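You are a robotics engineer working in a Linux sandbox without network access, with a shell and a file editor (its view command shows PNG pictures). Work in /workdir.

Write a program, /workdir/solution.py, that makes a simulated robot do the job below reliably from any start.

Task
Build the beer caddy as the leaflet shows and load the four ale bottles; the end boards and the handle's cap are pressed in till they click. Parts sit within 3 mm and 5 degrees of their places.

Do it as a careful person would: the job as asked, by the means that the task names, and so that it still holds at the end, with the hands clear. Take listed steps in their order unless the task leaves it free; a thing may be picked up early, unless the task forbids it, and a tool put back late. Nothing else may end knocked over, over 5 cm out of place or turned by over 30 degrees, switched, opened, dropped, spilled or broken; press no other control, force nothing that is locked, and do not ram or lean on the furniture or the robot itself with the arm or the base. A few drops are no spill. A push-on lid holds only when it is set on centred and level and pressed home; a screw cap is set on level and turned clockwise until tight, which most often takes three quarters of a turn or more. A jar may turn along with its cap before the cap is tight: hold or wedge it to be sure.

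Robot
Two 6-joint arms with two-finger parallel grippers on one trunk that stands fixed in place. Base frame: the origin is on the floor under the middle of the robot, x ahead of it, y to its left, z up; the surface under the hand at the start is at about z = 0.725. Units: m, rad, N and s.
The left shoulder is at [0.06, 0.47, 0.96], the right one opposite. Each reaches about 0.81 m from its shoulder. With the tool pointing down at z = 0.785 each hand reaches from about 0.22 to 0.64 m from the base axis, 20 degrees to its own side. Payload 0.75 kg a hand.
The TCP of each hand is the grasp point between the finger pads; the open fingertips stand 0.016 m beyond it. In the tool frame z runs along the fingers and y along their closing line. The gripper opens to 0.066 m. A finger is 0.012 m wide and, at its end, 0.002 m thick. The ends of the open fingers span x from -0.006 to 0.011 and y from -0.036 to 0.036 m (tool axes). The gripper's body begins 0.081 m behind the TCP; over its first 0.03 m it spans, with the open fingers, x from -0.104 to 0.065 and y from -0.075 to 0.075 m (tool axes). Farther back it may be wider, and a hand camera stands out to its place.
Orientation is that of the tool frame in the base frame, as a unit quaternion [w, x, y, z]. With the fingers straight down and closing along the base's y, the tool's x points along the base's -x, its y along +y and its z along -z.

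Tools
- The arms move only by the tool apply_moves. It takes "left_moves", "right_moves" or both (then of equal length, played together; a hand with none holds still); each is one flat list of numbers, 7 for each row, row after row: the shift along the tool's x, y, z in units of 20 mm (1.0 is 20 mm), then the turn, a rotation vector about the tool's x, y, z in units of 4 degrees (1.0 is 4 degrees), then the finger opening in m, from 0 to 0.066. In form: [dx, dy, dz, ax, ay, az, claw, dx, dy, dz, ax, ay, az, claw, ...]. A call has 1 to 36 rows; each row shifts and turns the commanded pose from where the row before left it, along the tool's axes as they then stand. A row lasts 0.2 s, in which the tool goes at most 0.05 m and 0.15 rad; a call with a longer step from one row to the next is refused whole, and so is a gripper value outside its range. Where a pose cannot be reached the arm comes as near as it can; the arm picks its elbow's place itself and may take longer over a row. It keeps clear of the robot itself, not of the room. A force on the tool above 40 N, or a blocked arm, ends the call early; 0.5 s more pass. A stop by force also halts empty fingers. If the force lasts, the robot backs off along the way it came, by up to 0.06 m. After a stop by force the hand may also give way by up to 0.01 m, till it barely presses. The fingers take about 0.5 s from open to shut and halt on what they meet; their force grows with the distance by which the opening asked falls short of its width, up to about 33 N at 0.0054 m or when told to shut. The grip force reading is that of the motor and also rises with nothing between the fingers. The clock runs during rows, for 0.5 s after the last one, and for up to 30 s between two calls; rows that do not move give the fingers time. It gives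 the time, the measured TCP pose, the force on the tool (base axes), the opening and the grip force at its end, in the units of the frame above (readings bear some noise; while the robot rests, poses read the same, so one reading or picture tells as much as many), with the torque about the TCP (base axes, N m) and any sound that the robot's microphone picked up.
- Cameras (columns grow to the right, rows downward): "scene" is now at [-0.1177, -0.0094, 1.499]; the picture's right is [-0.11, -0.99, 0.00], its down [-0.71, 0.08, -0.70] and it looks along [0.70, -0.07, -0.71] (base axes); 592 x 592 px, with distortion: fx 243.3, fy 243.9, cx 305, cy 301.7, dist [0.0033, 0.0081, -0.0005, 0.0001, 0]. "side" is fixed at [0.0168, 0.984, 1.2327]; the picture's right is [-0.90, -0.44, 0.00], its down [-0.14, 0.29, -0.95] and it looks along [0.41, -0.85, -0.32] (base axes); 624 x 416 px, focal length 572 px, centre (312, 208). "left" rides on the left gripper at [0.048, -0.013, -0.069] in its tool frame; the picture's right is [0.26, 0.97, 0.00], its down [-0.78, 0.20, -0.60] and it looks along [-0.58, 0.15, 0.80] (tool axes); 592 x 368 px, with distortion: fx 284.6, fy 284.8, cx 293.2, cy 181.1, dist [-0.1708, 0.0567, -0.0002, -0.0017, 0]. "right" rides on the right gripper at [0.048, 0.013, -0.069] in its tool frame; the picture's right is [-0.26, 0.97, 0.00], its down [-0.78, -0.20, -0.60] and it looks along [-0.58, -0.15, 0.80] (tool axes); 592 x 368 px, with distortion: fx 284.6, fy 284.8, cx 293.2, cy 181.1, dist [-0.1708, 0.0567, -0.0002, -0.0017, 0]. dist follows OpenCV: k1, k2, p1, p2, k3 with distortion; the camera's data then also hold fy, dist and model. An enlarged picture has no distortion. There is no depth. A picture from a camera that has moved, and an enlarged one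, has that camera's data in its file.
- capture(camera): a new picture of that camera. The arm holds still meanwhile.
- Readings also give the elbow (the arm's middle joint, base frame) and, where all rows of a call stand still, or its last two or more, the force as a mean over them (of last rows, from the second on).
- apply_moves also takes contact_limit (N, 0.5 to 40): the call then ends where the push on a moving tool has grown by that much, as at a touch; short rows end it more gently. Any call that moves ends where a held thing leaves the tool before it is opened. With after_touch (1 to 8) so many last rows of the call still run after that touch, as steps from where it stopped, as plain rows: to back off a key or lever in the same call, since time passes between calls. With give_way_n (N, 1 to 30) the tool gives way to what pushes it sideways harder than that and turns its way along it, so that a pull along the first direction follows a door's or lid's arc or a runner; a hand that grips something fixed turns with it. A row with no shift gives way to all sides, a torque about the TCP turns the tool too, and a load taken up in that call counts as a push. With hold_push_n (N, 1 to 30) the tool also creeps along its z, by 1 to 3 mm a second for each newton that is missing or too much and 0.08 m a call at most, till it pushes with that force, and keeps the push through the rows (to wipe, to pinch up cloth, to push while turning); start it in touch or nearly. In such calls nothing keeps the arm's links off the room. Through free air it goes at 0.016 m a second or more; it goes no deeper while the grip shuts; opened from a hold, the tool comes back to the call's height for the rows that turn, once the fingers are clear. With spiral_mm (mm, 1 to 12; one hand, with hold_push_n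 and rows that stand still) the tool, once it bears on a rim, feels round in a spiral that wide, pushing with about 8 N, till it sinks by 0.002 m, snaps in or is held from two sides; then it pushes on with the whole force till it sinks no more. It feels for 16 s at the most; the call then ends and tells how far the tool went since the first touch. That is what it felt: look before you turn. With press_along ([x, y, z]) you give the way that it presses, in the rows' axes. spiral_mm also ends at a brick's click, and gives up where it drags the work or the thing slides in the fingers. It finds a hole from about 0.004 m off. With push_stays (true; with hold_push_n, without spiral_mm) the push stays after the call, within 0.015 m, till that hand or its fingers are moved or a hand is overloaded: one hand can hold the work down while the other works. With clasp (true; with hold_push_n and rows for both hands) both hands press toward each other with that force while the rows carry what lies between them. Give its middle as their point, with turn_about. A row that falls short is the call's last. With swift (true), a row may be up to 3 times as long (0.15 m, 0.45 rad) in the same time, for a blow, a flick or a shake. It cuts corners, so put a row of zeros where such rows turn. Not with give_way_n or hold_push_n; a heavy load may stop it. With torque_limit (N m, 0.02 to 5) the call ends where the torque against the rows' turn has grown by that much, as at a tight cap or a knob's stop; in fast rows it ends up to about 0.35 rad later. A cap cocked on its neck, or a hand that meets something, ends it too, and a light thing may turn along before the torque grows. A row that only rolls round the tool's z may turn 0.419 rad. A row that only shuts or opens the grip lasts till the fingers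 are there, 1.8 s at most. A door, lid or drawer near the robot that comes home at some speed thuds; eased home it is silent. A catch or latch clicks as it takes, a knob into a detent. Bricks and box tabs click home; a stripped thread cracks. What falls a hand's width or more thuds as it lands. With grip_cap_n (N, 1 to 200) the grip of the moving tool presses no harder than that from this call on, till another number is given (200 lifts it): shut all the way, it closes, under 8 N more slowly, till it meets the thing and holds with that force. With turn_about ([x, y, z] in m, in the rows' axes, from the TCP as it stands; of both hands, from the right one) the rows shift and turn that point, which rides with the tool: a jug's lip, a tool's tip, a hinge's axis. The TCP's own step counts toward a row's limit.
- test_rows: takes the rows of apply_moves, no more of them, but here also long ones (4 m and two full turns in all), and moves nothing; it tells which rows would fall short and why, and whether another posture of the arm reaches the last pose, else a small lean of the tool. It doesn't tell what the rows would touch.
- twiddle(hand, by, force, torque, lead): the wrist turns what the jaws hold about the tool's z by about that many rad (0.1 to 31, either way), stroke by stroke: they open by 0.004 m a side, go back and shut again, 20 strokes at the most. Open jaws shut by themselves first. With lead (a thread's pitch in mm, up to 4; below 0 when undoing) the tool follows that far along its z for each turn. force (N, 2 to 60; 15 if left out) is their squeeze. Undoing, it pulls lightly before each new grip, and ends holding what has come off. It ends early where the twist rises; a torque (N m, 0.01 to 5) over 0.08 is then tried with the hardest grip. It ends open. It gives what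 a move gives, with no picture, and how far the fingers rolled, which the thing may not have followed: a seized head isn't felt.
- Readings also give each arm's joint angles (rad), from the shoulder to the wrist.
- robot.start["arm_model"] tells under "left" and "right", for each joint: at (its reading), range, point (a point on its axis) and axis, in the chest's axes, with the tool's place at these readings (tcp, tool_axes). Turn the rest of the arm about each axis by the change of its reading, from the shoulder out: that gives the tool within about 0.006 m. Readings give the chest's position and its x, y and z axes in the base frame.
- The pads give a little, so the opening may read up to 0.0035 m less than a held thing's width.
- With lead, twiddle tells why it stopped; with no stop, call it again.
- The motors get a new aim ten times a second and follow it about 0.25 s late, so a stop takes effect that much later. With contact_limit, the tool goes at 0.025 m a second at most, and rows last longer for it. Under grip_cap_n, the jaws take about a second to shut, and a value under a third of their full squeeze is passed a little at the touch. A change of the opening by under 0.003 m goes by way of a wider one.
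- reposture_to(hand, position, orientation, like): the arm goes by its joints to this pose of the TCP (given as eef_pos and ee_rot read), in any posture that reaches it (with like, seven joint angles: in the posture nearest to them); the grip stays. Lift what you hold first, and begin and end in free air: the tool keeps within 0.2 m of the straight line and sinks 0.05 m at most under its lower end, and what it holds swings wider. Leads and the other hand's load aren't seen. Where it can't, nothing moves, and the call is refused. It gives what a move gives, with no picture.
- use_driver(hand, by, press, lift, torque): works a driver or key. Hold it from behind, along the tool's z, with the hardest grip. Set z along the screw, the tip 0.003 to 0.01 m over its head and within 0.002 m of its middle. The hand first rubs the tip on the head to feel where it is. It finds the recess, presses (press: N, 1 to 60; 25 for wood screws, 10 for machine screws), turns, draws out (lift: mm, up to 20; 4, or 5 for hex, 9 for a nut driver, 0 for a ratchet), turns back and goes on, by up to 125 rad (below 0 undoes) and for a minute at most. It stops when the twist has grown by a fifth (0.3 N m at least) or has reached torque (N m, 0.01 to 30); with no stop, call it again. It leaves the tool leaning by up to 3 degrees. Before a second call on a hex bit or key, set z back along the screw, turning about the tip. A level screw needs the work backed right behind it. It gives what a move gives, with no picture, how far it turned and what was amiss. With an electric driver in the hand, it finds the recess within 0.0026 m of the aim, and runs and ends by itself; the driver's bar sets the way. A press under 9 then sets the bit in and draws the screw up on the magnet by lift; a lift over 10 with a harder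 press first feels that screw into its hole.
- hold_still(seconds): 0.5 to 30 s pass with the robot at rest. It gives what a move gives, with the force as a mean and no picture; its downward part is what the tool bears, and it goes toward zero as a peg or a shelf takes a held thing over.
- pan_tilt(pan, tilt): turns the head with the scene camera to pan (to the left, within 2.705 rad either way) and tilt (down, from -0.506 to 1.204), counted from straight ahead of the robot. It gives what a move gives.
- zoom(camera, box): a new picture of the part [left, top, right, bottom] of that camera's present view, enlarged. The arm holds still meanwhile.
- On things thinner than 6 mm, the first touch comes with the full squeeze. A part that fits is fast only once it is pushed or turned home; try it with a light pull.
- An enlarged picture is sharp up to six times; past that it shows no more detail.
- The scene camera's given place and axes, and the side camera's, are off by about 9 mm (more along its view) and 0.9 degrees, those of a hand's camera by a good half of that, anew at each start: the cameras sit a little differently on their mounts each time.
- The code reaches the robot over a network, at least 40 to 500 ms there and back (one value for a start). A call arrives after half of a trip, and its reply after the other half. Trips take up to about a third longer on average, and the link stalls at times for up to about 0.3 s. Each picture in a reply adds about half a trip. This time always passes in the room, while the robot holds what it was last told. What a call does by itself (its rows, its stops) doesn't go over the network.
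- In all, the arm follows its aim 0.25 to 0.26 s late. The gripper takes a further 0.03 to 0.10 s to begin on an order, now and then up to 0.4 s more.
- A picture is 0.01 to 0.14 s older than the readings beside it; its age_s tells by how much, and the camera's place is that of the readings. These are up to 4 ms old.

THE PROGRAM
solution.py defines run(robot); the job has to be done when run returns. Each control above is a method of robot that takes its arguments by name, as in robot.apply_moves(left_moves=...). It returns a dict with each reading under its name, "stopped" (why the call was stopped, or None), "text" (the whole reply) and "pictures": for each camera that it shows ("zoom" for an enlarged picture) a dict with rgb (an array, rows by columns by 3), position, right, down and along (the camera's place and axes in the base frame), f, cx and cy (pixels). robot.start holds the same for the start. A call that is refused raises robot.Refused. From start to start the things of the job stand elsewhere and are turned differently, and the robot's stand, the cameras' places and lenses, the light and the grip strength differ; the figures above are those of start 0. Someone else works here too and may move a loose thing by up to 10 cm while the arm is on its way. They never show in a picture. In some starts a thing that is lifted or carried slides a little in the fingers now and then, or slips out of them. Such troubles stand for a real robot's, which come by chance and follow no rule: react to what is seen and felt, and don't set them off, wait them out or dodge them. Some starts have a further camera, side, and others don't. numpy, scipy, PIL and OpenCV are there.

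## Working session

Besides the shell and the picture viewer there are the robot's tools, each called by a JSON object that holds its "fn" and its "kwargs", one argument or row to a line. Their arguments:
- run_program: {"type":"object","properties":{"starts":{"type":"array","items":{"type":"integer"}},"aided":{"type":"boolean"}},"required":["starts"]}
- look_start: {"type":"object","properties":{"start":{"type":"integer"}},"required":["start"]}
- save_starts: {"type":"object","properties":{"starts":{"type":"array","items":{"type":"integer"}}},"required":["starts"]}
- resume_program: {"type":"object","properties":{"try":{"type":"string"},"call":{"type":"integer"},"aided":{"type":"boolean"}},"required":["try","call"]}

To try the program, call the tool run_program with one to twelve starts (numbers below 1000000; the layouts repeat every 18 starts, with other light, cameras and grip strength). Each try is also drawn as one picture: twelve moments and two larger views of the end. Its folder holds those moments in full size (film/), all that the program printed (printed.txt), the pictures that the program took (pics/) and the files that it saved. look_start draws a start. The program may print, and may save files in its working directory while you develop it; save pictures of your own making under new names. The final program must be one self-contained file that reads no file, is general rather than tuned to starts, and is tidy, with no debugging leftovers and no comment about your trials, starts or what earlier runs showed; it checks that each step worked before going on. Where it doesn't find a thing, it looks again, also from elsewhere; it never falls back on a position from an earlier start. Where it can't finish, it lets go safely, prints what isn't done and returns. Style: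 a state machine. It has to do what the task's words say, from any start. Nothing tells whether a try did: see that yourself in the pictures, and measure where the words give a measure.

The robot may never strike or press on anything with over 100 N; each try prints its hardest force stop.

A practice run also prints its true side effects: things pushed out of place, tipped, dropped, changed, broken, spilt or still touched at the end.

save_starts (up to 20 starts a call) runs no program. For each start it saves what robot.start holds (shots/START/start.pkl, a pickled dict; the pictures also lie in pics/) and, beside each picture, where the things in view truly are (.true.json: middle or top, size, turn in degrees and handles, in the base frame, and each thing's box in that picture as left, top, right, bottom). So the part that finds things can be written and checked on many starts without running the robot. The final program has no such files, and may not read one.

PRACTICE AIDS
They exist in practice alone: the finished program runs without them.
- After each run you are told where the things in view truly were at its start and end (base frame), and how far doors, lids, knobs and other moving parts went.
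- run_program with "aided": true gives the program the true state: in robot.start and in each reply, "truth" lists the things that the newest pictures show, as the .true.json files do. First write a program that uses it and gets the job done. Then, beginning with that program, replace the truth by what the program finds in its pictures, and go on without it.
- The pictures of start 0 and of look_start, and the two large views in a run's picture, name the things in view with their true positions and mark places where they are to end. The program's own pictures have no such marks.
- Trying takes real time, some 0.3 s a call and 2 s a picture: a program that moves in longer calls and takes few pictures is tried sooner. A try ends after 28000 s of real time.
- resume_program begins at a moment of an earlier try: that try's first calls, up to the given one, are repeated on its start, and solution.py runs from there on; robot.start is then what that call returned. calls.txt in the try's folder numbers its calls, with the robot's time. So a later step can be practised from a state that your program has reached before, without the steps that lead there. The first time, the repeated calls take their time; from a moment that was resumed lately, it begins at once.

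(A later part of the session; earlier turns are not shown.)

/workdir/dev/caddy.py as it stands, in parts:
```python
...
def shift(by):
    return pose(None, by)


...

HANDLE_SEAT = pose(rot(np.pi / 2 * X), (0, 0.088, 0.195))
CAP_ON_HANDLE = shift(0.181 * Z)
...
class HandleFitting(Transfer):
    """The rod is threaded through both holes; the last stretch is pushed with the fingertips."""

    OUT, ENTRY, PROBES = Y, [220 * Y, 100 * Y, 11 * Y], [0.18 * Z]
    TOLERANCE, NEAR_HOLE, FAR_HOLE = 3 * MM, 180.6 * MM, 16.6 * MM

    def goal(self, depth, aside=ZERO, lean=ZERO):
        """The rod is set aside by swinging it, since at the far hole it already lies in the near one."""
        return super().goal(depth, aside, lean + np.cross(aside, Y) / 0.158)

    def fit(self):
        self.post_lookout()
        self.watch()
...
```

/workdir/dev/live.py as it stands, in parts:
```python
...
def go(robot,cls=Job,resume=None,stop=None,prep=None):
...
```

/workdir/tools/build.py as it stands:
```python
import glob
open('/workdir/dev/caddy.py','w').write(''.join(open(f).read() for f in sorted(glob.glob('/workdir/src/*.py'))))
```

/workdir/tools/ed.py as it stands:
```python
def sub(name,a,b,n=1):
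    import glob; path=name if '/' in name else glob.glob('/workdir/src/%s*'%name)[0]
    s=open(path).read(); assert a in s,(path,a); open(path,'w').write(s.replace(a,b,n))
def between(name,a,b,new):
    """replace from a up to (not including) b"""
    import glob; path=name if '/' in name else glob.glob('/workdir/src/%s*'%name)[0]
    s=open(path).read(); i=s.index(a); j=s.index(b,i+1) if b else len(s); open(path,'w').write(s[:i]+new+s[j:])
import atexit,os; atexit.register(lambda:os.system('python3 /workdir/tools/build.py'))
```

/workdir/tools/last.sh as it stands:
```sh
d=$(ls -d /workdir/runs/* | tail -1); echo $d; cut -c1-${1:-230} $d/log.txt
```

```bash
cd /workdir && cat src/e_belief.py && cat src/b_shapes.py
```

```text
# ---------------------------------------------------------------- what is believed to be where

class Belief:
    """The joint covariance of the errors of all frames."""

    def __init__(self):
        self.frames, self.cov = [], np.zeros((0, 0))
        self.random = np.random.default_rng(0)

    def correct(self, error):
        for member in self.frames:
            member.correct(error[member.states])

    def save(self):
        return self.cov.copy(), [member.save() for member in self.frames]

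    def restore(self, saved):
        self.cov = saved[0].copy()
        for member, own in zip(self.frames, saved[1]):
            member.restore(own)

    def fit(self, picture, parts, hulls, least):
        """Fits the parts' edges to the picture; keeps the result if that share of them is met."""
        before, fit = self.save(), Fit(self, picture, parts, hulls)
        share = fit.run()
        if share is not None and share >= least:
            self.cov = self.cov - fit.gain
        else:
            self.restore(before)
        return share


class Frame:
    """A pose on a parent frame (None: the room), with six error states in the belief."""

    def __init__(self, belief, parent, T, spread):
        self.belief, self.states = belief, slice(len(belief.cov), len(belief.cov) + 6)
        belief.frames.append(self)
        belief.cov = np.pad(belief.cov, (0, 6))
        self.gain = np.eye(6)
        self.reset(parent, T, spread)

    def reset(self, parent, T, spread):
        self.parent, self.T = parent, T
        self.fade(0, spread)

    def fade(self, kept, spread):
        cov = self.belief.cov
        cov[self.states] *= kept
        cov[:, self.states] *= kept
        self.loosen(spread * np.sqrt(1 - kept ** 2))

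    def loosen(self, spread, about=np.eye(4)):
        """Allows for a motion of the given spread, in the axes of a frame placed on this one."""
        motion = adjoint(about) * spread
        self.belief.cov[self.states, self.states] += motion @ motion.T

    def world(self):
        return self.T if self.parent is None else self.parent.world() @ self.T

    def seen_from(self, other):
        return self.world() if other is None else inv(other.world()) @ self.world()

    def jacobian(self, other=None):
        """How this frame moves, in its own axes and against the other one, with the error states."""
        if self.parent is None:
            J = np.zeros((6, len(self.belief.cov)))
        else:
            J = adjoint(inv(self.T)) @ self.parent.jacobian()
        J[:, self.states] += self.gain
        return J if other is None else J - adjoint(other.seen_from(self)) @ other.jacobian()

    def doubt(self, other=None, about=np.eye(4)):
        J = adjoint(inv(about)) @ self.jacobian(other)
        return np.sqrt(np.abs(np.diag(J @ self.belief.cov @ J.T)))

    def attach(self, parent):
        change = np.eye(len(self.belief.cov))
        change[self.states] = self.jacobian(parent)
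        self.belief.cov = change @ self.belief.cov @ change.T
        self.parent, self.T = parent, self.seen_from(parent)

    def pin(self, other, T, spread, about=np.eye(4)):
        """Takes it as measured, within spread, that this frame stands at T on the other one."""
        lever, cov = adjoint(inv(about)), self.belief.cov
        J = lever @ self.jacobian(other)
        gain = np.linalg.solve(J @ cov @ J.T + np.diag(spread ** 2), J @ cov).T
        self.belief.correct(gain @ twist_of(inv(self.seen_from(other) @ about) @ T @ about))
        cov = cov - gain @ J @ cov
        self.belief.cov = (cov + cov.T) / 2

    def correct(self, error):
        self.T = self.T @ nudge(error)

    def save(self):
        return self.T

    def restore(self, saved):
        self.T = saved


class Joints(Frame):
    """The end of a linkage; its error states are the offsets of the joints' readings."""

    def __init__(self, belief, parent, linkage, spread):
        super().__init__(belief, parent, np.eye(4), spread)
        self.linkage, self.read, self.offsets = linkage, np.zeros(6), np.zeros(6)

    def correct(self, error):
        self.restore(self.offsets + error)

    def save(self):
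        return self.offsets

    def restore(self, saved):
        self.offsets = saved
        self.T, self.gain = self.linkage.tool(self.read + saved), self.linkage.jacobian(self.read + saved)


class Part(Frame):
    def __init__(self, belief, name, shape, parent=None, T=np.eye(4), spread=np.zeros(6)):
        super().__init__(belief, parent, T, spread)
        self.name, self.shape = name, shape

    def relabel(self, T):
        """Of the frames that describe the part equally well, takes the one nearest to T."""
        now = self.world()
        spin = min(SYMMETRIES[self.name], key=lambda spin: angle_between(now @ spin, T))
        change = np.eye(len(self.belief.cov))
        change[self.states, self.states] = adjoint(inv(spin))
        self.T, self.belief.cov = self.T @ spin, change @ self.belief.cov @ change.T

    def hulls(self):
        return placed(self.shape.hulls, self.world())

    def corners(self):
        return apply(self.world(), self.shape.corners)

    def middle(self):
        return apply(self.world(), self.shape.middle())


class Camera(Frame):
    def __init__(self, belief, name, picture, parent, T, spread):
        super().__init__(belief, parent, T, spread)
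        self.name, self.lens, self.bulge = name, Lens(picture, 2), picture.get("dist", [0, 0])[:2]

    def box(self, points, border):
        """The part of the view that shows the points with a border round them."""
        lens, seen = self.lens, apply(inv(self.world()), points)
        depth = np.maximum(seen[:, 2:], 0.05)
        flat = np.clip(seen[:, :2] / depth, -1.2, 1.2)
        square = (flat ** 2).sum(1, keepdims=True)
        pixels = lens.f * flat * (1 + square * (self.bulge[0] + square * self.bulge[1])) + lens.centre
        pixels = np.clip(pixels, 0, lens.size)
        scale = lens.f / np.median(depth)
        half = np.maximum(np.ptp(pixels, axis=0) / 2 + border * scale + 10, [0.06 * scale, 0.038 * scale])
        middle = (pixels.min(0) + pixels.max(0)) / 2
        return [int(edge / 2) for edge in np.clip([middle - half, middle + half], 0, lens.size).ravel()]


class Fit:
    """One update of the belief: a random search within its doubt, then robust least squares."""

    FEWEST = 14

    def __init__(self, belief, picture, parts, hulls):
        self.belief, self.picture, self.parts, self.hulls = belief, picture, parts, hulls
        J = self.jacobian()
        values, vectors = np.linalg.eigh(J @ belief.cov @ J.T)
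        self.basis = belief.cov @ J.T @ vectors[:, values > 1e-12] / np.sqrt(values[values > 1e-12])
        self.moved = np.zeros(self.basis.shape[1])
        self.outline = self.gain = None

    def jacobian(self):
        return np.vstack([part.jacobian(self.picture.camera) for part in self.parts])

    def poses(self):
        return [part.seen_from(self.picture.camera) for part in self.parts]

    def trace(self):
        self.outline = Outline(self.picture, [part.shape for part in self.parts], self.poses(), self.hulls())
        return len(self.outline) >= self.FEWEST

    def step(self, by):
        self.moved += by
        self.belief.correct(self.basis @ by)
        self.outline.move(self.poses())

    def search(self, widest):
        """Anneals a swarm of guesses, up to widest pixels off, on the distances to the picture's edges."""
        random, outline = self.belief.random, self.outline
        some = random.permutation(len(outline))[:220]
        flow = outline.flow[some].reshape(2 * len(some), -1) @ self.jacobian() @ self.basis
        _, sizes, ways = np.linalg.svd(flow / np.sqrt(len(some)), full_matrices=False)
        sizes, ways = sizes[sizes > 0.7][:9], ways[sizes > 0.7][:9]
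        reach = np.minimum(sizes, widest)
        if norm(reach) < 2:
            return
        flow, pixels = np.float32(ways @ flow.T), np.float32(outline.pixels[some])
        count = int(np.clip(60 * np.prod(np.maximum(reach / 3, 1)), 600, 40000))
        swarm = random.normal(size=(count, len(ways))) * 1.3 * reach / sizes
        for level in 12 * 0.72 ** np.arange(7):
            if level > 2 * norm(reach):
                continue
            for used, kept in ((45, 1500), (220, int(10 * level))):
                if len(swarm) > kept:
                    shifts = (np.float32(swarm) @ flow[:, :2 * used]).reshape(len(swarm), -1, 2)
                    distance = self.picture.edge_distance(pixels[:used] + shifts, outline.normals[some[:used]])
                    surprise = ((swarm + ways @ self.moved) ** 2).sum(1)
                    swarm = swarm[np.argsort(np.minimum(distance / level, 1).mean(1) + 0.003 * surprise)[:kept]]
            best, young = swarm[0], np.repeat(swarm, 1200 // len(swarm), 0)
            swarm = np.vstack([swarm, young + random.normal(size=young.shape) / np.hypot(1.5, 2.5 * sizes / level)])
        self.step(best @ ways)

    def run(self):
        """The share of the visible edges that the picture bears out; None if too few are in view."""
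        for widest in (np.inf, 4):
            if self.trace():
                self.search(widest)
        if not self.trace():
            return None
        outline, prior = self.outline, np.eye(len(self.moved))
        for spread in (2.5, 1.8, 1.3, 1.0, 1.0):
            offsets, strength = self.picture.match(outline.pixels, outline.normals, spread)
            motion, step = self.jacobian() @ self.basis, 0 * self.moved
            for _ in range(3):
                misses = offsets - outline.slope @ motion @ step
                weights = strength * outline.apart / (1 + (misses / (0.8 * spread)) ** 2) ** 2
                normal, pull = outline.information(weights, offsets)
                after = np.linalg.inv(prior + motion.T @ normal @ motion)
                step = after @ (motion.T @ pull - self.moved)
            self.step(step)
        self.gain = self.basis @ (prior - (after + after.T) / 2) @ self.basis.T
        self.met = np.minimum(3 * strength, 1) * (np.abs(misses) < np.hypot(0.9, 0.4 * MM * outline.scale))
        return np.average(self.met, weights=outline.length * outline.apart + 1e-6)


# ---------------------------------------------------------------- shapes of the kit (drawn in mm)

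class Shape:
    """Edges to match in pictures, convex hulls that hide and block, and balls that fill it."""

    def __init__(self, bevel=0.0, pitch=3.0):
        self.bevel, self.pitch = bevel, pitch
        self.edges, self.limbs = np.zeros((0, 14)), np.zeros((0, 5))
        self.hulls, self.corners, self.balls = [], np.zeros((0, 3)), np.zeros((0, 4))
        self.features = 0

    def _stations(self, length):
        self.features += 2
        count = max(1, int(length / self.pitch + 0.4321))
        return (np.arange(count) + 0.5) / count

    def _edge(self, points, tangent, face, flank, bevel):
        columns = [np.broadcast_to(v, points.shape) for v in (points * MM, tangent, face, flank)]
        rest = np.tile([bevel * MM, self.features], (len(points), 1))
        self.edges = np.vstack([self.edges, np.hstack(columns + [rest])])

    def line(self, a, b, face, flank=None):
        """A straight edge between two faces, or a mark on one."""
        a, b = np.array(a, float), np.array(b, float)
        points = a + np.outer(self._stations(norm(b - a)), b - a)
        if flank is None:
            self._edge(points, unit(b - a), face, face, 0)
        else:
            self._edge(points, unit(b - a), face, flank, self.bevel)

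    def ring(self, centre, radius, face, rim=False, bevel=0.0):
        """A circle on a face; a rim is seen from the side too, a band (no face) only from there."""
        axis = face if np.any(face) else Z
        a = 2 * np.pi * self._stations(2 * np.pi * radius)
        out = np.outer(np.cos(a), X) + np.outer(np.sin(a), np.cross(axis, X))
        self._edge(centre + radius * out, np.cross(axis, out), face, out if rim else face, bevel)

    def outline(self, polygon, u, v, half, origin=(0, 0, 0)):
        """All edges of a plate whose outline runs counter-clockwise in the plane (u, v)."""
        w = np.cross(u, v)
        corners = origin + np.array(polygon) @ [u, v]
        following = np.roll(corners, -1, axis=0)
        flanks = np.cross(unit(following - corners), w)
        for i, (a, b) in enumerate(zip(corners, following)):
            for face in (w, -w):
                self.line(a + half * face, b + half * face, face, flanks[i])
            if np.cross(flanks[i - 1], flanks[i]) @ w > 0.6:
                self.line(a - half * w, a + half * w, flanks[i - 1], flanks[i])

    def limb(self, z0, r0, z1, r1):
        """The silhouette of a cone about z."""
        t = self._stations(np.hypot(z1 - z0, r1 - r0))
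        rest = np.tile([*unit([z1 - z0, r0 - r1]), self.features], (len(t), 1))
        rows = np.c_[(z0 + t * (z1 - z0)) * MM, (r0 + t * (r1 - r0)) * MM, rest]
        self.limbs = np.vstack([self.limbs, rows])

    def solid(self, corners):
        corners = np.array(corners, float) * MM
        self.corners = np.vstack([self.corners, corners])
        self.hulls.append(np.unique(ConvexHull(corners).equations.round(6), axis=0))

    def slab(self, polygon, u, v, half, origin=(0, 0, 0)):
        middle = origin + np.array(polygon) @ [u, v]
        self.solid(np.vstack([middle + half * np.cross(u, v), middle - half * np.cross(u, v)]))

    def box(self, xs, ys, zs):
        self.solid(list(itertools.product(xs, ys, zs)))

    def drum(self, *profile):
        angles = np.arange(12) * np.pi / 6
        self.solid([(r * np.cos(a), r * np.sin(a), z) for z, r in profile for a in angles])

    def beads(self, a, b, radius, end_radius=None):
        a, b = np.r_[a, radius], np.r_[b, end_radius or radius]
        count = int(norm((b - a)[:3]) / max(min(a[3], b[3]), 9)) + 2
        self.balls = np.vstack([self.balls, np.linspace(a, b, count) * MM])

    def middle(self):
        return (self.corners.min(0) + self.corners.max(0)) / 2

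    def samples(self, eye):
        """Points, tangents and feature numbers of the edges as seen from eye, and which face it."""
        point, tangent, face, flank, bevel, feature = np.split(self.edges, [3, 6, 9, 12, 13], 1)
        view = unit(eye - point)
        lit = np.c_[(view * face).sum(1), (view * flank).sum(1)]
        ridge, grazing = unit(face + flank), unit(np.cross(tangent, view))
        grazing *= np.sign((grazing * ridge).sum(1, keepdims=True))
        bulge = np.where(lit.min(1, keepdims=True) > 0, ridge, grazing)
        parts = [(point + bevel * (bulge - face - flank), tangent, feature[:, 0], lit.max(1) > 0.02)]
        z, r, out, up, feature = self.limbs.T
        cosine = (out * r - up * (eye[2] - z)) / (out * np.hypot(eye[0], eye[1]) + 1e-12)
        for side in (0, 1):
            a = np.arctan2(eye[1], eye[0]) + (2 * side - 1) * np.arccos(np.clip(cosine, -1, 1))
            radial = np.c_[np.cos(a), np.sin(a)]
            parts.append((np.c_[r[:, None] * radial, z], np.c_[-up[:, None] * radial, out],
                          feature + side, np.abs(cosine) < 0.95))
        return [np.concatenate(column) for column in zip(*parts)]


def mirrored(half):
    return half + [(-a, b) for a, b in reversed(half)]


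DIM = dict(base_bevel=0, base_foot=.6, bw=95.1, bl=100.2,
           board_bevel=0, ten=39.6, tenh=13.7, bow=94.4, sh=92.7, nin=73.4, nout=83.9, nz=72.3, kx=28.8, kz=170.4, tz=185.5, tr=23.3, hz=186, hr=8.65, bt=6,
           slat_bevel=1.3, sl=99.7, sin=75.4, sout=88.6, snz=20, sh2=40, st=4.1,
           rack_bevel=0, rx=125.1, ry=98.5, rh=6.8, rack_foot=.7,
           rr=8, rl=180.6, tipr=5.1, tipl=193.8, hdr=14.85, hdl=9.9, hdl2=12.95, hdr2=11.9, cr=14.8, ch=20, cb=7, cfoot=1,
           capr=13.4, capz=206.7, bor=30.2, s0=27.9, s1=16.7, n0=13.7, n1=12, lab0=20, lab1=100.8)


def base_shape(d):
    shape = Shape(d.base_bevel)
    shape.outline(mirrored([(d.bw, -d.bl), (d.bw, d.bl)]), X, Y, 11 - d.base_foot / 2, (11 + d.base_foot / 2) * Z)
    for side in (1, -1):
        slot = [(a, 82 * side + b, 22) for a, b in mirrored([(40.3, -6.3), (40.3, 6.3)])]
        for i in range(4):
            shape.line(slot[i - 1], slot[i], Z)
        for row in (41, -41):
            shape.ring((row, 35 * side, 22), 31, Z)
        shape.beads((-86, 91 * side, 11), (86, 91 * side, 11), 11)
        shape.beads((86 * side, -91, 11), (86 * side, 91, 11), 11)
    shape.box((-95, 95), (-100, 100), (0, 22))
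    return shape


def board_shape(d):
    shape = Shape(d.board_bevel)
    crown = [(d.kx, d.kz)] + [(d.tr * np.cos(a), d.tz + d.tr * np.sin(a))
                              for a in np.arange(15, 90, 10) * DEG]
    shape.outline(mirrored([(d.ten, 0), (d.ten, d.tenh), (d.bow, d.tenh), (d.bow, d.sh), (d.nout, d.sh), (d.nout, d.nz),
                            (d.nin, d.nz), (d.nin, d.sh)] + crown), X, Z, d.bt)
    for side in (1, -1):
        shape.ring((0, d.bt * side, d.hz), d.hr, side * Y)
        shape.box((83.4 * side, 95 * side), (-6, 6), (60, 92))
        shape.beads((0, 0, 6), (36 * side, 0, 6), 6)
        shape.beads((45 * side, 0, 19), (91 * side, 0, 19), 6)
        shape.beads((90 * side, 0, 28), (90 * side, 0, 88), 6)
        shape.beads((70 * side, 0, 90), (7 * side, 0, 202), 6)
    shape.beads((0, 0, 20), (0, 0, 190), 6)
    shape.box((-40, 40), (-6, 6), (0, 20))
    shape.box((-95, 95), (-6, 6), (13.5, 72))
    shape.slab(mirrored([(74.2, 60), (74.2, 92), (29, 170)]), X, Z, 6)
    shape.slab(mirrored([(29, 160)] + crown[::2]), X, Z, 6)
    return shape


def slat_shape(d):
    shape = Shape(d.slat_bevel)
    shape.outline(mirrored([(d.sin, 0), (d.sin, d.snz), (d.sout, d.snz), (d.sout, 0), (d.sl, 0), (d.sl, d.sh2)]),
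                  Y, Z, d.st)
    shape.box((-4, 4), (-100, 100), (20, 40))
    for ys in ((-100, -88.6), (-75.4, 75.4), (88.6, 100)):
        shape.box((-4, 4), ys, (0, 30))
    for z in (4, 36):
        shape.beads((0, -97, z), (0, 97, z), 4)
    return shape


def rack_shape(d):
    shape = Shape(d.rack_bevel)
    shape.outline(mirrored([(d.rx, -d.ry), (d.rx, d.ry)]), X, Y, (d.rh - d.rack_foot) / 2, (d.rh + d.rack_foot) / 2 * Z)
    shape.box((-125, 125), (-100, 100), (0, 8))
    for x, half, top in ((-40, 11, 23), (5, 11, 23), (52, 13, 40), (102, 13, 40)):
        shape.box((x - half, x + half), (-36, 36), (0, top))
    for y in (-50, 50):
        shape.box((-110, -80), (y - 6, y + 6), (0, 27))
    return shape


def handle_shape(d):
    shape = Shape(pitch=2.0)
    shape.limb(1, d.rr, 177, d.rr)
    shape.limb(182, d.tipr, 190, d.tipr)
    shape.limb(-9, d.hdr, -1, d.hdr)
    shape.ring(0 * Z, d.hdr, Z, True)
    shape.ring(-d.hdl * Z, d.hdr, -Z, True)
    shape.ring(-d.hdl2 * Z, d.hdr2, -Z, True)
    shape.ring(d.tipl * Z, d.tipr, Z, True, 2)
    shape.drum((-13, 12), (-10, 15), (0, 15))
    shape.drum((-5, 8), (178, 8))
    shape.drum((170, 5), (192, 5))
    shape.beads(-7 * Z, -7 * Z, 16)
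    shape.beads(5 * Z, 186 * Z, 8)
    return shape


def cap_shape(d):
    shape = Shape(pitch=1.5)
    shape.limb(1, d.cr, 13, d.cr)
    shape.ring(d.cfoot * Z, d.cr, -Z, True, 0.5)
    shape.ring(d.ch * Z, d.cr, Z, True, d.cb)
    shape.drum((0, 14.7), (13, 14.7), (17.5, 10))
    for side in (1, -1):
        shape.beads((-5, 5 * side, 9), (5, 5 * side, 9), 9)
    return shape


def bottle_shape(d):
    shape = Shape(pitch=2.5)
    shape.limb(22, d.bor, 108, d.bor)
    shape.limb(122, d.s0, 148, d.s1)
    shape.limb(160, d.n0, 190, d.n1)
    shape.ring(d.capz * Z, d.capr, Z, True, 1.0)
    shape.ring(d.lab1 * Z, d.bor, 0 * Z, True)
    shape.drum((0, 30), (114, 30), (153, 14))
    shape.drum((150, 13), (198, 11.5))
    shape.drum((198, 14.5), (205.5, 12.5))
    shape.beads(30 * Z, 110 * Z, 30)
    shape.beads(130 * Z, 155 * Z, 22, 14)
    shape.beads(170 * Z, 196 * Z, 14)
    for side in (1, -1):
        shape.beads((-20, 10 * side, 8), (20, 10 * side, 8), 8)
        shape.beads((-9, 21 * side, 8), (9, 21 * side, 8), 8)
    return shape


@functools.lru_cache(None)
def finger_shape(opening):
    """Both fingers, in the tool's frame."""
    shape = Shape(pitch=1.0)
    for side in (1, -1):
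        def at(x, y, z):
            return np.array([x + 2.7, side * (opening / 2 / MM + y), z])
        shape.line(at(5, 2.8, 16.5), at(11.4, 10.5, -8.5), X)
        shape.line(at(-5, 0.4, 16.5), at(-11.4, 2, -8.5), X)
        shape.line(at(-5, 0.4, 16.5), at(5, 0.4, 16.5), X)
        shape.solid([at(x * s, y, z) for s in (1, -1) for x, y, z in (
            (6.5, -1.2, 18), (6.5, 4, 18), (19, 19, -20), (28, 3, -42), (28, 27, -42),
            (22, 5, -70), (22, 28, -70))])
        for s in (1, -1):
            shape.beads(at(4 * s, 2, 13), at(8 * s, 6, -8), 3.5, 6)
            shape.beads(at(10 * s, 9, -17), at(16 * s, 15, -42), 8, 12)
        shape.beads(at(-10, 16, -60), at(10, 16, -60), 13)
    return shape


def gripper_shape():
    shape = Shape()
    shape.box((-22, 22), (-78, 78), (-98, -69))
    shape.box((-118, -30), (-23, 23), (-135, -93))
    shape.box((-38, 34), (-34, 34), (-230, -88))
    for side in (1, -1):
        shape.beads((9 * side, -66, -83), (9 * side, 66, -83), 15)
        shape.beads((24 * side, -20, -90), (24 * side, 20, -90), 14)
        shape.beads((-102, 9 * side, -110), (-60, 9 * side, -124), 19)
        shape.beads((53, 13 * side, -78), (53, 13 * side, -78), 14)
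    shape.beads((-10, 0, -118), (0, 0, -205), 34, 38)
    return shape


def hand_balls(opening):
    return np.vstack([GRIPPER.balls, finger_shape(round(opening, 3)).balls])


def block_shape(xs, ys, zs):
    shape = Shape()
    shape.box(xs, ys, zs)
    return shape


def room_shape():
    """The bench and what stands round the kit, from the bench's front edge before the rack."""
    shape = Shape()
    shape.box((0, 700), (-1200, 800), (-100, 0))
    shape.slab([(322, 0), (700, 0), (700, 215), (490, 215), (322, 8)], X, Z, 1200)
    shape.box((338, 700), (-1200, 800), (280, 330))
    shape.box((350, 700), (-1200, 800), (330, 460))
    shape.box((45, 330), (130, 800), (0, 47))
    shape.box((0, 330), (-1200, -580), (0, 60))
    shape.box((215, 330), (-1200, -595), (0, 132))
    return shape


def kit_shapes(dims):
    d = type("D", (), dims)
    return dict(base=base_shape(d), board=board_shape(d), slat=slat_shape(d), rack=rack_shape(d),
                handle=handle_shape(d), cap=cap_shape(d), bottle=bottle_shape(d))


SHAPES = kit_shapes(DIM)
WEIGHTS = dict(base=4.5, board=1.8, slat=0.4, handle=0.4, cap=0.1, bottle=5.0)
SYMMETRIES = dict(base=turns(2), board=turns(2), slat=turns(2), rack=turns(1),
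                  handle=turns(24), cap=turns(24), bottle=turns(24))
GRIPPER = gripper_shape()
ROOM = room_shape()
TRUNK = block_shape((-300, 175), (-700, 700), (0, 835))
FOREARM = block_shape((-32, 32), (-36, 36), (-330, 20))


def hidden(hulls, eye, points):
    """Which points lie behind one of the hulls, as seen from eye."""
    planes = np.vstack(hulls)
    starts = np.cumsum([0] + [len(hull) for hull in hulls[:-1]])
    slope = planes[:, :3] @ (points - eye).T
    slope[np.abs(slope) < 1e-12] = 1e-12
    cut = -(planes[:, :3] @ eye + planes[:, 3] + 0.6 * MM)[:, None] / slope
    enter = np.maximum.reduceat(np.where(slope < 0, cut, 0), starts)
    leave = np.minimum.reduceat(np.where(slope > 0, cut, 1), starts)
    return ((enter < leave) & (enter < 1) & (leave > 0)).any(0)


def placed(hulls, T):
    back = inv(T)
    return [hull @ back for hull in hulls]
```

```bash
cd /workdir && cat dev/off.py dev/harness.py dev/pics.py; ls; ls shots | head -30; ls runs | tail -8
```

```text
"""dry run of the planning on a perfect fake robot"""
from harness import *
import lay
def populate(S,things,o,spread=spread_of(1,.1)):
    for k,T in truth_objs(things):
        if k=='handle': T=T@shift(-.004*Z)
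        p=S.add(k,None,T,spread)
        if k=='rack':
            if T[0,0]<0: p.T=T@turn(np.pi*Z)
    S.room=shift((.31+o[0],S.named('rack')[0].T[1,3],BENCH_Z))
class Fake:
    Refused=KeyError
    def __init__(s,n): s.start=pickle.load(open(f'/workdir/shots/{n}/start.pkl','rb')); s.t=0
def play(S,rows):
    S.robot.t+=max(map(len,rows.values()))*.2+1
    for a in rows:
        a.read(a.root@a.linkage.tool(a.aim)); a.width=a.claw or (J.transfer.grips.width); a.fingers.shape=finger_shape(round(a.width,3))
def why(P,arm,berth,grips):
    hand=hand_balls(P.grips.opening)
    tools=[berth.world(berth.seats,o)[:,None]@grips for o in berth.entry]; tools+=[tools[-1]@shift(-b*Z) for b in (.02,.04)]
    q=arm.posture(np.reshape(tools,(len(tools),-1,4,4))); sl=arm.linkage.slack(q); ok=(sl.min(0)>.03)&(np.ptp(q,axis=0).max(1)<1.5)
    s='%s n=%d slack ok per step %s all %d best %.2f'%(arm.side,len(ok),(sl>.03).sum(1),ok.sum(),sl.min(0).max())
    if ok.any():
        g=np.array([arm.clearance(x[ok],P.obstacles,hand) for x in q]); s+=' gaps max %s joint %.1f n %d'%((g.max(1)*1e3).round(1),g.min(0).max()*1e3,(g.min(0)>0).sum())
    return s
def explain(P):
    print('   no plan for',P.part.name,P.part.middle(),'->',P.berth.world(P.berth.seats[0])[:3,3],'held' if P.holder else '')
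    for a in P.scene.arms:
        if not P.holder: print('    take',why(P,a,Berth(None,P.part.world()@SYMMETRIES[P.part.name],[P.lift]),P.grips.poses))
        print('    put ',why(P,a,P.berth,P.grips.poses))
_find=Route.find
def find(R):
    t=time.process_time(); r=_find(R); t=time.process_time()-t
    if r is None or t>1.5 or len(r)>130: print('    route',r and len(r),'%.1fs'%t,R.arm.side,*R.ends,*[R.arm.pose_at(q)[:3,3] for q in R.ends],R.tight.min(1)*1e3+3)
    return r
Route.find=find
if __name__=='__main__':
  Scene.play=play; Scene.look=lambda S,c,*p:np.ones(len(p),bool); Scene.snap=lambda *a:None; Belief.fit=lambda *a:1
  def fit(T):
      if T.host: T.post_lookout()
      if T.part.name=='cap' and T.host: T.prop=Prop(T.scene,T.scene.named('handle')[0])
      for e in T.berth.entry[1:]: T.arm.glide(T.arm.bringing(T.berth.world(T.seat,e)))
  for c in [Transfer]+Transfer.__subclasses__(): c.fit=fit
  _best=Planner.best
  def best(P):
      p=_best(P); P.scene.last=p
      if not p and os.environ.get('V'): explain(P)
      return p
  Planner.best=best
  for s in map(int,sys.argv[1:]):
    J=Job(Fake(s)); S=J.scene; populate(S,lay.things(s),lay.stand(s)); J.base,=S.named('base'); J.state=State.CALIBRATE; print('== layout',s,lay.stand(s)); t0=time.process_time(); t1=t0
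    for a in S.arms: a.retire()
    while J.state is not State.DONE:
        st=J.state; J.step(); T=J.transfer
        if J.state is State.GRASP:
            f=lambda h:'%s%s z%s'%(h.arm.side[0],(h.grip[:3,3]*1e3).round().astype(int),h.grip[:3,2].round(1))
            line='  %s %s cost %.1f'%(T.title or 'aside '+T.part.name+str(T.seat[:2,3]),' > '.join(map(f,T.holds)),S.last.cost)
        if st is State.CHECK: print(line,'cpu %.0f'%(time.process_time()-t1)); t1=time.process_time()
    print('  sim',round(S.robot.t),'cpu',round(time.process_time()-t0),len(J.finished))
import os; os.environ['OMP_NUM_THREADS']=os.environ['OPENBLAS_NUM_THREADS']='1'
import sys,pickle,time,re; sys.path.insert(0,'/workdir/dev')
import caddy
from caddy import *
cv2.setNumThreads(1)
try:
    import threadpoolctl; threadpoolctl.threadpool_limits(1)
except Exception: pass
np.set_printoptions(suppress=True,linewidth=200,precision=2)
KNOWN=('stopped','text','time_s','pictures','truth','chest position','chest axes','head pan, tilt','taken','stops so far')
class Rec:
    """logs every call"""
    cur=None
    def __init__(s,robot,n0=0): s.r=robot; s.start=robot.start; s.Refused=robot.Refused; s.n=n0; s.t=0; s.truth=robot.start.get('truth'); s.f=open('log.pkl','wb'); Rec.cur=s; s.out=sys.stdout; sys.stdout=open('log.txt','w',1)
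    def __getattr__(s,n):
        if n.startswith('__'): raise AttributeError(n)
        def f(**k):
            r=getattr(s.r,n)(**k); s.n+=1; s.t=r.get('time_s',s.t)
            if r.get('truth'): s.truth=r['truth']
            pickle.dump((s.n,n,k,{a:b for a,b in r.items() if a!='pictures'}),s.f); s.f.flush()
            ex={a:b for a,b in r.items() if a not in KNOWN and 'of its own' not in a and not re.match('(left|right)(_(eef|ee_|ft_|wrist_t|gripper_w|grasp_f|joint a|elbow|mean f)| joints allow)',a)}
            if ex or r.get('stopped'): print('   !! call',s.n,'t',s.t,r.get('stopped'),ex)
            return r
        return f
    def __reduce__(s): return (_cur,())
def _cur(): return Rec.cur
_run=Fit.run; VERBOSE=[True]
def run_fit(self):
    before=self.poses(); d0=[p.doubt(self.picture.camera) for p in self.parts]
    share=_run(self); pic=self.picture; n=Rec.cur.n if Rec.cur else getattr(pic,'tag',0)
    if not hasattr(pic,'im'): pic.im=cv2.resize(pic.rgb[...,::-1],None,fx=2,fy=2,interpolation=cv2.INTER_CUBIC)
    if share is not None:
        for p,m in zip(self.outline.pixels,self.met): cv2.circle(pic.im,tuple(np.clip(np.rint(((p+.5)*2-.5)*16),-1e5,1e5).astype(int)),14,(0,255,0) if m>.5 else (0,0,255),-1,cv2.LINE_AA,4)
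    os.makedirs('ov',exist_ok=True); cv2.imwrite('ov/%03d.jpg'%n,pic.im)
    if VERBOSE[0]: print('   fit',n,'+'.join(p.name for p in self.parts),'n',len(self.outline),'share',share and round(share,2),'z',round(norm(self.moved),1),'moved',twist_of(inv(before[0])@self.poses()[0])*1e3,'doubt',d0[0]*1e3)
    return share
Fit.run=run_fit
def save(obj,name=None):
    pickle.dump(obj,open('state_%s.pkl'%(name or Rec.cur.n),'wb')); print('saved state at call',Rec.cur.n,'t',Rec.cur.t,'cpu',round(time.process_time()))
def truth_objs(things):
    import vis0; return vis0.truth_objs(things)
def load(p):
    o=[]
    with open(p,'rb') as f:
        while True:
            try: o.append(pickle.load(f))
            except EOFError: return o
from harness import *
import glob,json
def raw(run,n):
    d=glob.glob('/workdir/runs/%s*'%run)[0]
    L=[l[0] for l in load(d+'/log.pkl') if l[1]=='zoom']; F=sorted(glob.glob(d+'/pics/*zoom.png'),key=lambda f:int(f.split('/')[-1].split('_')[0])); f=F[len(F)-len(L)+L.index(n)]
    data=json.load(open(f[:-3]+'json')); data['rgb']=cv2.imread(f)[...,::-1]; return data
dev
pics
runs
shots
solution.py
src
start0
tools
0
1
10
11
12
13
14
15
16
17
2
3
4
5
6
7
8
9
029_start0
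030_start0
031_start0
032_start0
033_start0
034_start0
035_start0
036_start0
```

```bash
cd /workdir/tools && python3 - <<'E'
from ed import *
sub('j','(0, 0.088, 0.195))','(0, 0.0905, 0.195))')
sub('j','[220 * Y, 100 * Y, 11 * Y]','[218 * Y, 100 * Y, 8.5 * Y]')
sub('j','180.6 * MM, 16.6 * MM','178.1 * MM, 14.1 * MM')
E
cd /workdir && cat > solution.py <<'E'
import sys; sys.path.insert(0,'/workdir/dev')
from live import *
def prep(J):
    T=J.transfer; d=shift(.0025*Y); T.seat=d@T.seat; T.berth.seats=d@T.berth.seats
def run(robot): go(robot,Aided,('035_start0',326),prep=prep)
E
cd dev && (python3 off.py 0 1 2 3 4 5 6 7 8 9 10 11 12 13 14 15 16 17 > /tmp/off_all.txt 2>&1 &)
```

```text
(no output)
```

{"fn": "resume_program", "kwargs": {
  "try": "035_start0",
  "call": 326,
  "aided": true
}}

```text
start 0: the program ran to its end; ended at 1067 s after 146 calls; force stops 0; side effects: none; picture: runs/037_start0/film.png
truly, at the start (base frame, m): caddy base middle [0.505, -0.047, 0.736], turned -89.0 degrees; caddy slat middle [0.455, 0.195, 0.753], turned -89.0 degrees; caddy slat middle [0.5, 0.195, 0.753], turned -89.0 degrees; caddy handle middle [0.401, 0.188, 0.751], turned 1.0 degrees; ale bottle middle [0.435, -0.204, 0.828], turned -90.0 degrees; ale bottle middle [0.455, -0.314, 0.828], turned -164.0 degrees; ale bottle middle [0.539, -0.2, 0.828], turned -94.0 degrees; ale bottle middle [0.582, -0.294, 0.828], turned -174.0 degrees; caddy end board middle [0.547, 0.196, 0.837], turned 1.0 degrees; caddy end board middle [0.597, 0.196, 0.837], turned 1.0 degrees; handle end cap middle [0.367, -0.261, 0.734], turned 41.0 degrees; mill hopper middle [0.44, -0.425, 0.752], turned -90.0 degrees; mill spindle middle [0.565, -0.43, 0.791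], turned -90.0 degrees; spindle rest middle [0.565, -0.43, 0.733], turned -90.0 degrees; parts rack middle [0.495, 0.195, 0.745], turned -89.0 degrees; mill drawer middle [0.428, -0.52, 0.746], turned -90.0 degrees
truly, at the end (base frame, m): caddy base middle [0.409, -0.033, 0.736], turned -91.0 degrees; caddy slat middle [0.488, -0.036, 0.807], turned -91.0 degrees; caddy slat middle [0.33, -0.031, 0.807], turned -92.0 degrees; caddy handle middle [0.409, -0.032, 0.918], turned -1.0 degrees; ale bottle middle [0.45, 0.0, 0.836], turned -59.0 degrees; ale bottle middle [0.448, -0.069, 0.836], turned -118.0 degrees; ale bottle middle [0.539, -0.2, 0.828], turned -94.0 degrees; ale bottle middle [0.582, -0.294, 0.828], turned -174.0 degrees; caddy end board middle [0.407, -0.115, 0.838], turned -91.0 degrees; caddy end board middle [0.411, 0.049, 0.838], turned 89.0 degrees; handle end cap middle [0.407, -0.132, 0.918], turned -1.0 degrees; parts rack middle [0.496, 0.195, 0.745], turned -89.0 degrees; mill hopper middle [0.44, -0.425, 0.752], turned -90.0 degrees; whole butter stick middle [0.39, 0.4, 0.747], turned -90.0 degrees; leaflet middle [0.726, -0.018, 0.83], turned -88.0 degrees; egg middle [0.757, 0.348, 1.076], turned 17.0 degrees
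DONE 8
```

```bash
cd /workdir && sh tools/last.sh 170 | grep -v "see .* ok " | sed 's/doubt \[[^]]*\]//'
```

```text
/workdir/runs/037_start0
RELEASE call 326 t 0 cpu 0 the handle 
  grip left 327 0.048 -> 48.2
CHECK call 334 t 725 cpu 1 the handle 
  seated? [-0.2 -2.  -1.   0.4  0.3 -0.7]
CHOOSE call 336 t 731 cpu 1 the handle 
LOCATE call 336 t 731 cpu 1 the handle's cap 
PLAN call 339 t 741 cpu 1 the handle's cap 
GRASP call 339 t 741 cpu 2 the handle's cap r[ 0 -4 20] z[ 0.5 -0.5 -0.8][ 1.   0.7  2.  -1.   0.9  2.5]
  grip right 347 0 -> 28.8
PLAN call 349 t 773 cpu 2 the handle's cap 
CARRY call 349 t 773 cpu 2 the handle's cap 
FIT call 350 t 781 cpu 2 the handle's cap 
  watch 354 off [  1.9 -40.6   6.4] rot [ 0.6 -0.5 -0.5]  caddy [410.9 -28.1] -0.7
  watch 360 off [ -0.3 -22.    1.1] rot [-10.    0.4  -0.3]  caddy [411.1 -28. ] -0.7
  hook 362 [0. 0. 2.] [-0. -0. -1.]
  watch 364 off [-0.5 -8.2  1. ] rot [-0.9 -0.1 -1.9]  caddy [410.7 -29.4] -1.0
   !! call 365 t 822.9 None {'heard': 'snap'}
RELEASE call 366 t 826 cpu 3 the handle's cap 
  grip right 367 0.048 -> 47.9
CHECK call 371 t 837 cpu 4 the handle's cap 
  seated? [ 1.8 -2.9  1.   1.2  3.5 -3. ]
CHOOSE call 373 t 839 cpu 4 the handle's cap 
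LOCATE call 373 t 839 cpu 4 the back left bottle 
PLAN call 376 t 848 cpu 4 the back left bottle 
GRASP call 376 t 848 cpu 5 the back left bottle r[  0  -5 201] z[ 0.6 -0.  -0.8][ 0.9  0.2  2.  -0.9  0.7 -1.7]
  grip right 381 0 -> 26.6
PLAN call 383 t 869 cpu 5 the back left bottle 
CARRY call 383 t 869 cpu 5 the back left bottle 
FIT call 386 t 887 cpu 5 the back left bottle 
  watch 390 off [ 47.5   5.3 123.2] rot [ 2.2 -2.3 -0.4]  caddy [409.5 -32.5] -1.2
  watch 396 off [ 13.7  -0.6 111.2] rot [-0.  -0.  -0.2]  caddy [409.7 -32.5] -1.2
  watch 400 off [ 1.8 -1.  98.5] rot [-0.4 -0.3  0.4]  caddy [409.6 -32.5] -1.2
  watch 404 off [-2.2 -4.9 84.8] rot [-0.7  0.5 -0.4]  caddy [409.6 -32.5] -1.2
  watch 408 off [-3.7 -0.9 19.9] rot [ 0.1  0.7 -0.5]  caddy [409.7 -32.4] -1.2
  watch 412 off [ 2.  -3.3 11.6] rot [-0.4 -0.8 -1.3]  caddy [409.7 -32.4] -1.2
  wiggle 9.5 1.5 1.0
  watch 416 off [ 1.  -1.1  7.6] rot [ 0.2 -0.5 -0.6]  caddy [409.7 -32.4] -1.2
RELEASE call 417 t 938 cpu 9 the back left bottle 
  grip right 418 0.046 -> 46.5
CHECK call 419 t 942 cpu 9 the back left bottle 
  seated? [-0.2 -2.3 -2.  -0.3  0.2 -0.1]
  seated? [-0.5 -2.2 -1.6 -0.  -0.1  0. ]
CHOOSE call 423 t 954 cpu 9 the back left bottle 
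LOCATE call 423 t 954 cpu 9 the back right bottle 
PLAN call 426 t 963 cpu 9 the back right bottle 
GRASP call 426 t 963 cpu 9 the back right bottle r[  0   0 205] z[ 0.5 -0.1 -0.9][ 0.6  0.1  2.  -0.6  0.8  1.2]
  grip right 433 0 -> 26.6
PLAN call 435 t 992 cpu 10 the back right bottle 
CARRY call 435 t 992 cpu 10 the back right bottle 
FIT call 437 t 1008 cpu 10 the back right bottle 
      see 440 right base NO 0.00/0/z0 0.00/0/z0 0.00/0/z0 moved 0.0 mm 0.0 deg
  watch 441 off [ 40.   -5.4 109.7] rot [-0.5  0.7 -4.1]  caddy [409.6 -32.4] -1.2
  watch 447 off [ 13.4   0.3 109.6] rot [ 0.2 -0.   0.2]  caddy [409.7 -32.4] -1.2
  watch 451 off [  0.8  -1.  101. ] rot [-0.2  0.2 -0.2]  caddy [409.7 -32.4] -1.2
  watch 455 off [ 1.3 -0.6 88. ] rot [-0.2  0.  -0.2]  caddy [409.6 -32.4] -1.2
  watch 459 off [-0.7  4.  20.5] rot [ 0.7 -0.  -0.2]  caddy [409.6 -32.5] -1.2
  watch 463 off [-0.2 -0.1  9.5] rot [ 0.1 -0.4  0.1]  caddy [409.7 -32.4] -1.2
RELEASE call 464 t 1050 cpu 12 the back right bottle 
  grip right 465 0.046 -> 45.4
CHECK call 466 t 1055 cpu 12 the back right bottle 
  seated? [-1.3 -1.7 -2.2 -0.4  0.2 -0.9]
  seated? [-1.2 -1.8 -2.3 -0.4  0.3 -0.8]
  seated? [-1.  -1.6 -2.4 -0.5  0.4 -1. ]
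CHECK: the bottle doesn't sit in its place
RECOVER call 472 t 1067 cpu 13 the back right bottle 
GIVE_UP call 472 t 1067 cpu 13 the back right bottle 
END DONE call 472 t 1067 cpu 13 finished 8
```

View /workdir/runs/037_start0/film.png

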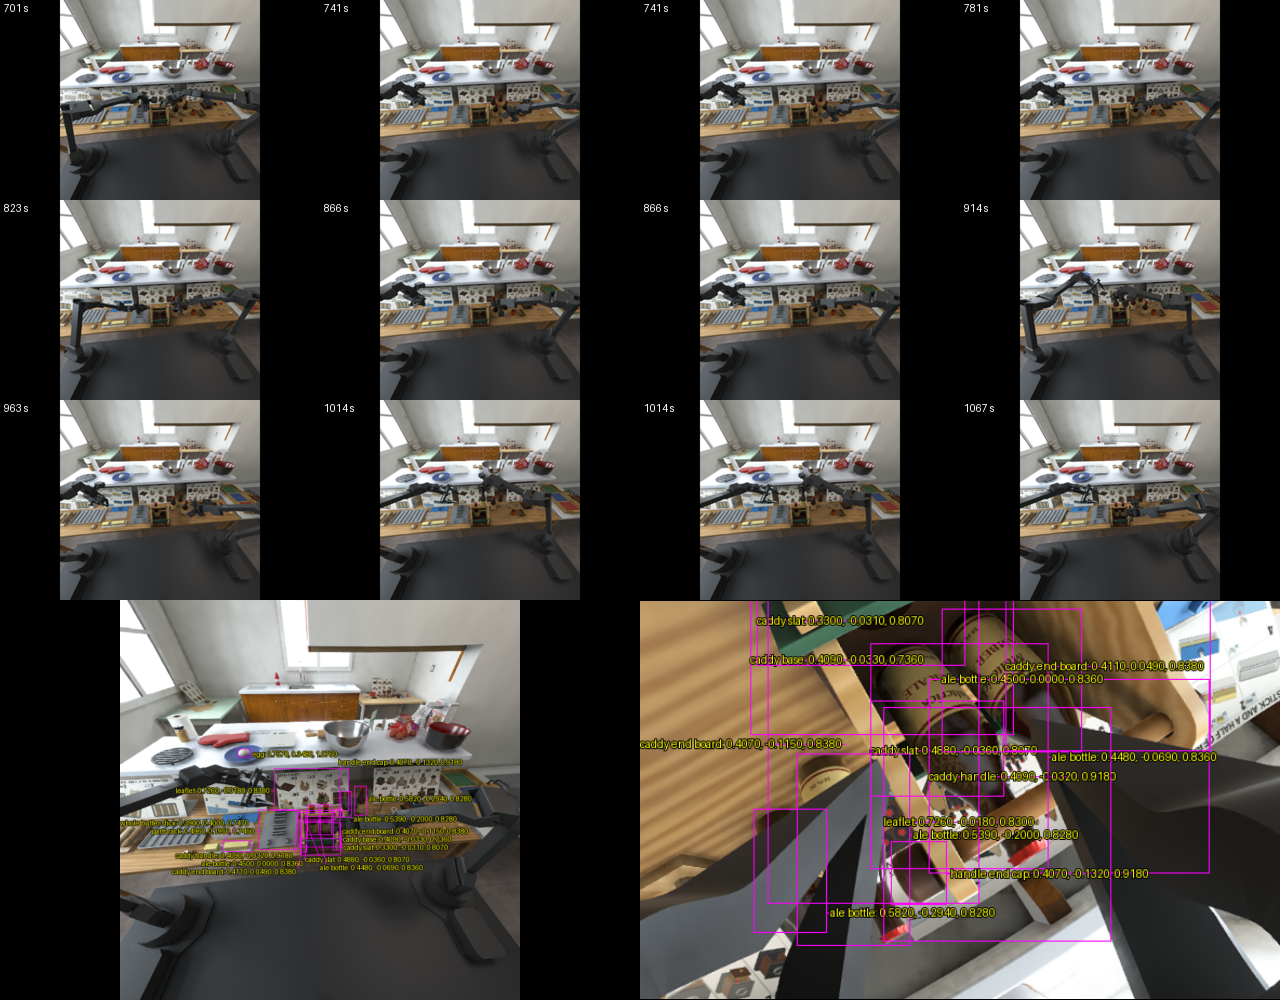

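```bash
cd /workdir && grep -v "route" /tmp/off_all.txt | grep -E "==|sim|:|aside|>" | cut -c1-150 | grep -v "board\|slat"
```

```text
== layout 0 [0. 0.]
  sim 853 cpu 11 11
== layout 1 [-0.05 -0.05]
  aside cap[ 0.29 -0.22] r[ 0 -6 19] z[ 0.   0.3 -0.9] cost 3.8 cpu 2
  aside bottle[ 0.43 -0.26] r[  0  -1 190] z[ 0.   0.6 -0.8] cost 0.4 cpu 1
  sim 927 cpu 12 11
== layout 2 [0. 0.]
  aside bottle[ 0.59 -0.22] r[  0  -5 202] z[ 0.   0.5 -0.9] cost 1.1 cpu 2
  sim 835 cpu 11 11
== layout 3 [-0.05  0.05]
  aside bottle[ 0.55 -0.16] r[  0  -5 186] z[ 0.   0.6 -0.8] cost 0.7 cpu 2
  aside bottle[ 0.43 -0.28] r[  0  -2 189] z[ 0.   0.8 -0.6] cost 0.4 cpu 1
  sim 896 cpu 12 11
== layout 4 [-0.1   0.15]
  aside bottle[ 0.49 -0.09] r[  0  -5 187] z[ 0.   0.5 -0.9] cost 0.8 cpu 2
  aside cap[ 0.24 -0.1 ] r[ 0 -4 19] z[ 0.   0.2 -1. ] cost 3.5 cpu 0
  sim 877 cpu 11 11
== layout 5 [-0.05  0.05]
  aside bottle[ 0.55 -0.26] r[  0  -5 187] z[ 0.   0.5 -0.9] cost 0.5 cpu 2
  sim 820 cpu 11 11
== layout 6 [-0.05  0.  ]
  aside bottle[ 0.55 -0.29] r[  0  -5 187] z[ 0.   0.5 -0.9] cost 0.5 cpu 2
  aside bottle[ 0.55 -0.19] r[  0  -5 187] z[ 0.   0.5 -0.9] cost 0.5 cpu 1
  sim 910 cpu 12 11
== layout 7 [0. 0.]
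  aside bottle[ 0.59 -0.11] r[  0  -2 189] z[ 0.   0.8 -0.6] cost 1.9 cpu 1
  sim 908 cpu 14 11
== layout 8 [-0.05 -0.05]
  aside bottle[ 0.55 -0.39] r[  0  -5 187] z[ 0.   0.5 -0.9] cost 0.5 cpu 2
  aside bottle[ 0.55 -0.19] r[  0  -2 189] z[ 0.   0.8 -0.6] cost 0.5 cpu 1
  sim 949 cpu 12 11
== layout 9 [-0.05  0.1 ]
  aside bottle[ 0.44 -0.14] r[  0   1 190] z[ 0.   0.3 -0.9] cost 0.4 cpu 1
  the back left bottle r[  0  -5 158] z[ 0.   1.  -0.2] > l[  0   1 205] z[ 0.   0.3 -0.9] cost 5.3 cpu 2
  sim 858 cpu 10 11
== layout 10 [-0.05  0.05]
  aside bottle[ 0.55 -0.24] r[  0  -1 190] z[ 0.   0.6 -0.8] cost 0.5 cpu 2
  aside bottle[ 0.55 -0.14] r[  0  -1 190] z[ 0.   0.6 -0.8] cost 0.7 cpu 0
  sim 877 cpu 10 11
== layout 11 [0.  0.1]
  aside bottle[ 0.35 -0.15] r[  0  -6 185] z[ 0.   0.8 -0.6] cost 0.4 cpu 2
  aside bottle[ 0.49 -0.19] r[  0  -2 189] z[ 0.   0.8 -0.6] cost 0.4 cpu 1
  the back left bottle r[  0  -5 158] z[ 0.   1.  -0.2] > l[  0  -4 203] z[ 0.   0.3 -0.9] cost 6.1 cpu 2
  sim 900 cpu 12 11
== layout 12 [-0.05  0.  ]
  aside bottle[ 0.47 -0.32] r[  0  -1 190] z[ 0.   0.6 -0.8] cost 0.4 cpu 2
  sim 863 cpu 11 11
== layout 13 [ 0.   -0.05]
  aside cap[ 0.34 -0.26] r[ 0 -4 19] z[ 0.   0.2 -1. ] cost 3.6 cpu 2
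  sim 879 cpu 10 11
== layout 14 [ 0.05 -0.05]
  aside cap[ 0.39 -0.27] r[ 0 -4 19] z[ 0.   0.2 -1. ] cost 3.8 cpu 2
  sim 907 cpu 11 11
== layout 15 [0.  0.1]
  aside bottle[ 0.59 -0.14] r[  0  -5 186] z[ 0.   0.6 -0.8] cost 1.5 cpu 2
  aside bottle[ 0.52 -0.15] r[  0   1 190] z[ 0.   0.3 -0.9] cost 0.7 cpu 0
  aside cap[ 0.34 -0.14] r[ 0  3 20] z[ 0.  0. -1.] cost 3.6 cpu 0
  the back left bottle r[  0  -5 158] z[ 0.   1.  -0.2] > l[  0  -4 203] z[ 0.   0.3 -0.9] cost 6.1 cpu 4
  sim 960 cpu 14 11
== layout 16 [0.   0.15]
  aside bottle[ 0.53 -0.16] l[  0  -5 158] z[ 0.   1.  -0.2] > r[  0  -4 203] z[ 0.   0.3 -0.9] cost 5.2 cpu 11
  aside cap[ 0.34 -0.05] r[ 0  1 20] z[ 0.   0.2 -1. ] cost 4.0 cpu 1
  the back right bottle r[  0  -5 158] z[ 0.   1.  -0.2] > l[  0   1 205] z[ 0.   0.3 -0.9] cost 7.1 cpu 4
  the front left bottle r[  0  -5 158] z[ 0.   1.  -0.2] > l[  0  -4 203] z[ 0.   0.3 -0.9] cost 6.2 cpu 2
  sim 1062 cpu 24 11
== layout 17 [-0.1  0. ]
  aside cap[ 0.24 -0.22] r[ 0 -4 19] z[ 0.   0.2 -1. ] cost 3.5 cpu 2
  aside bottle[ 0.42 -0.28] r[  0  -5 187] z[ 0.   0.5 -0.9] cost 0.5 cpu 1
  sim 869 cpu 13 11
```

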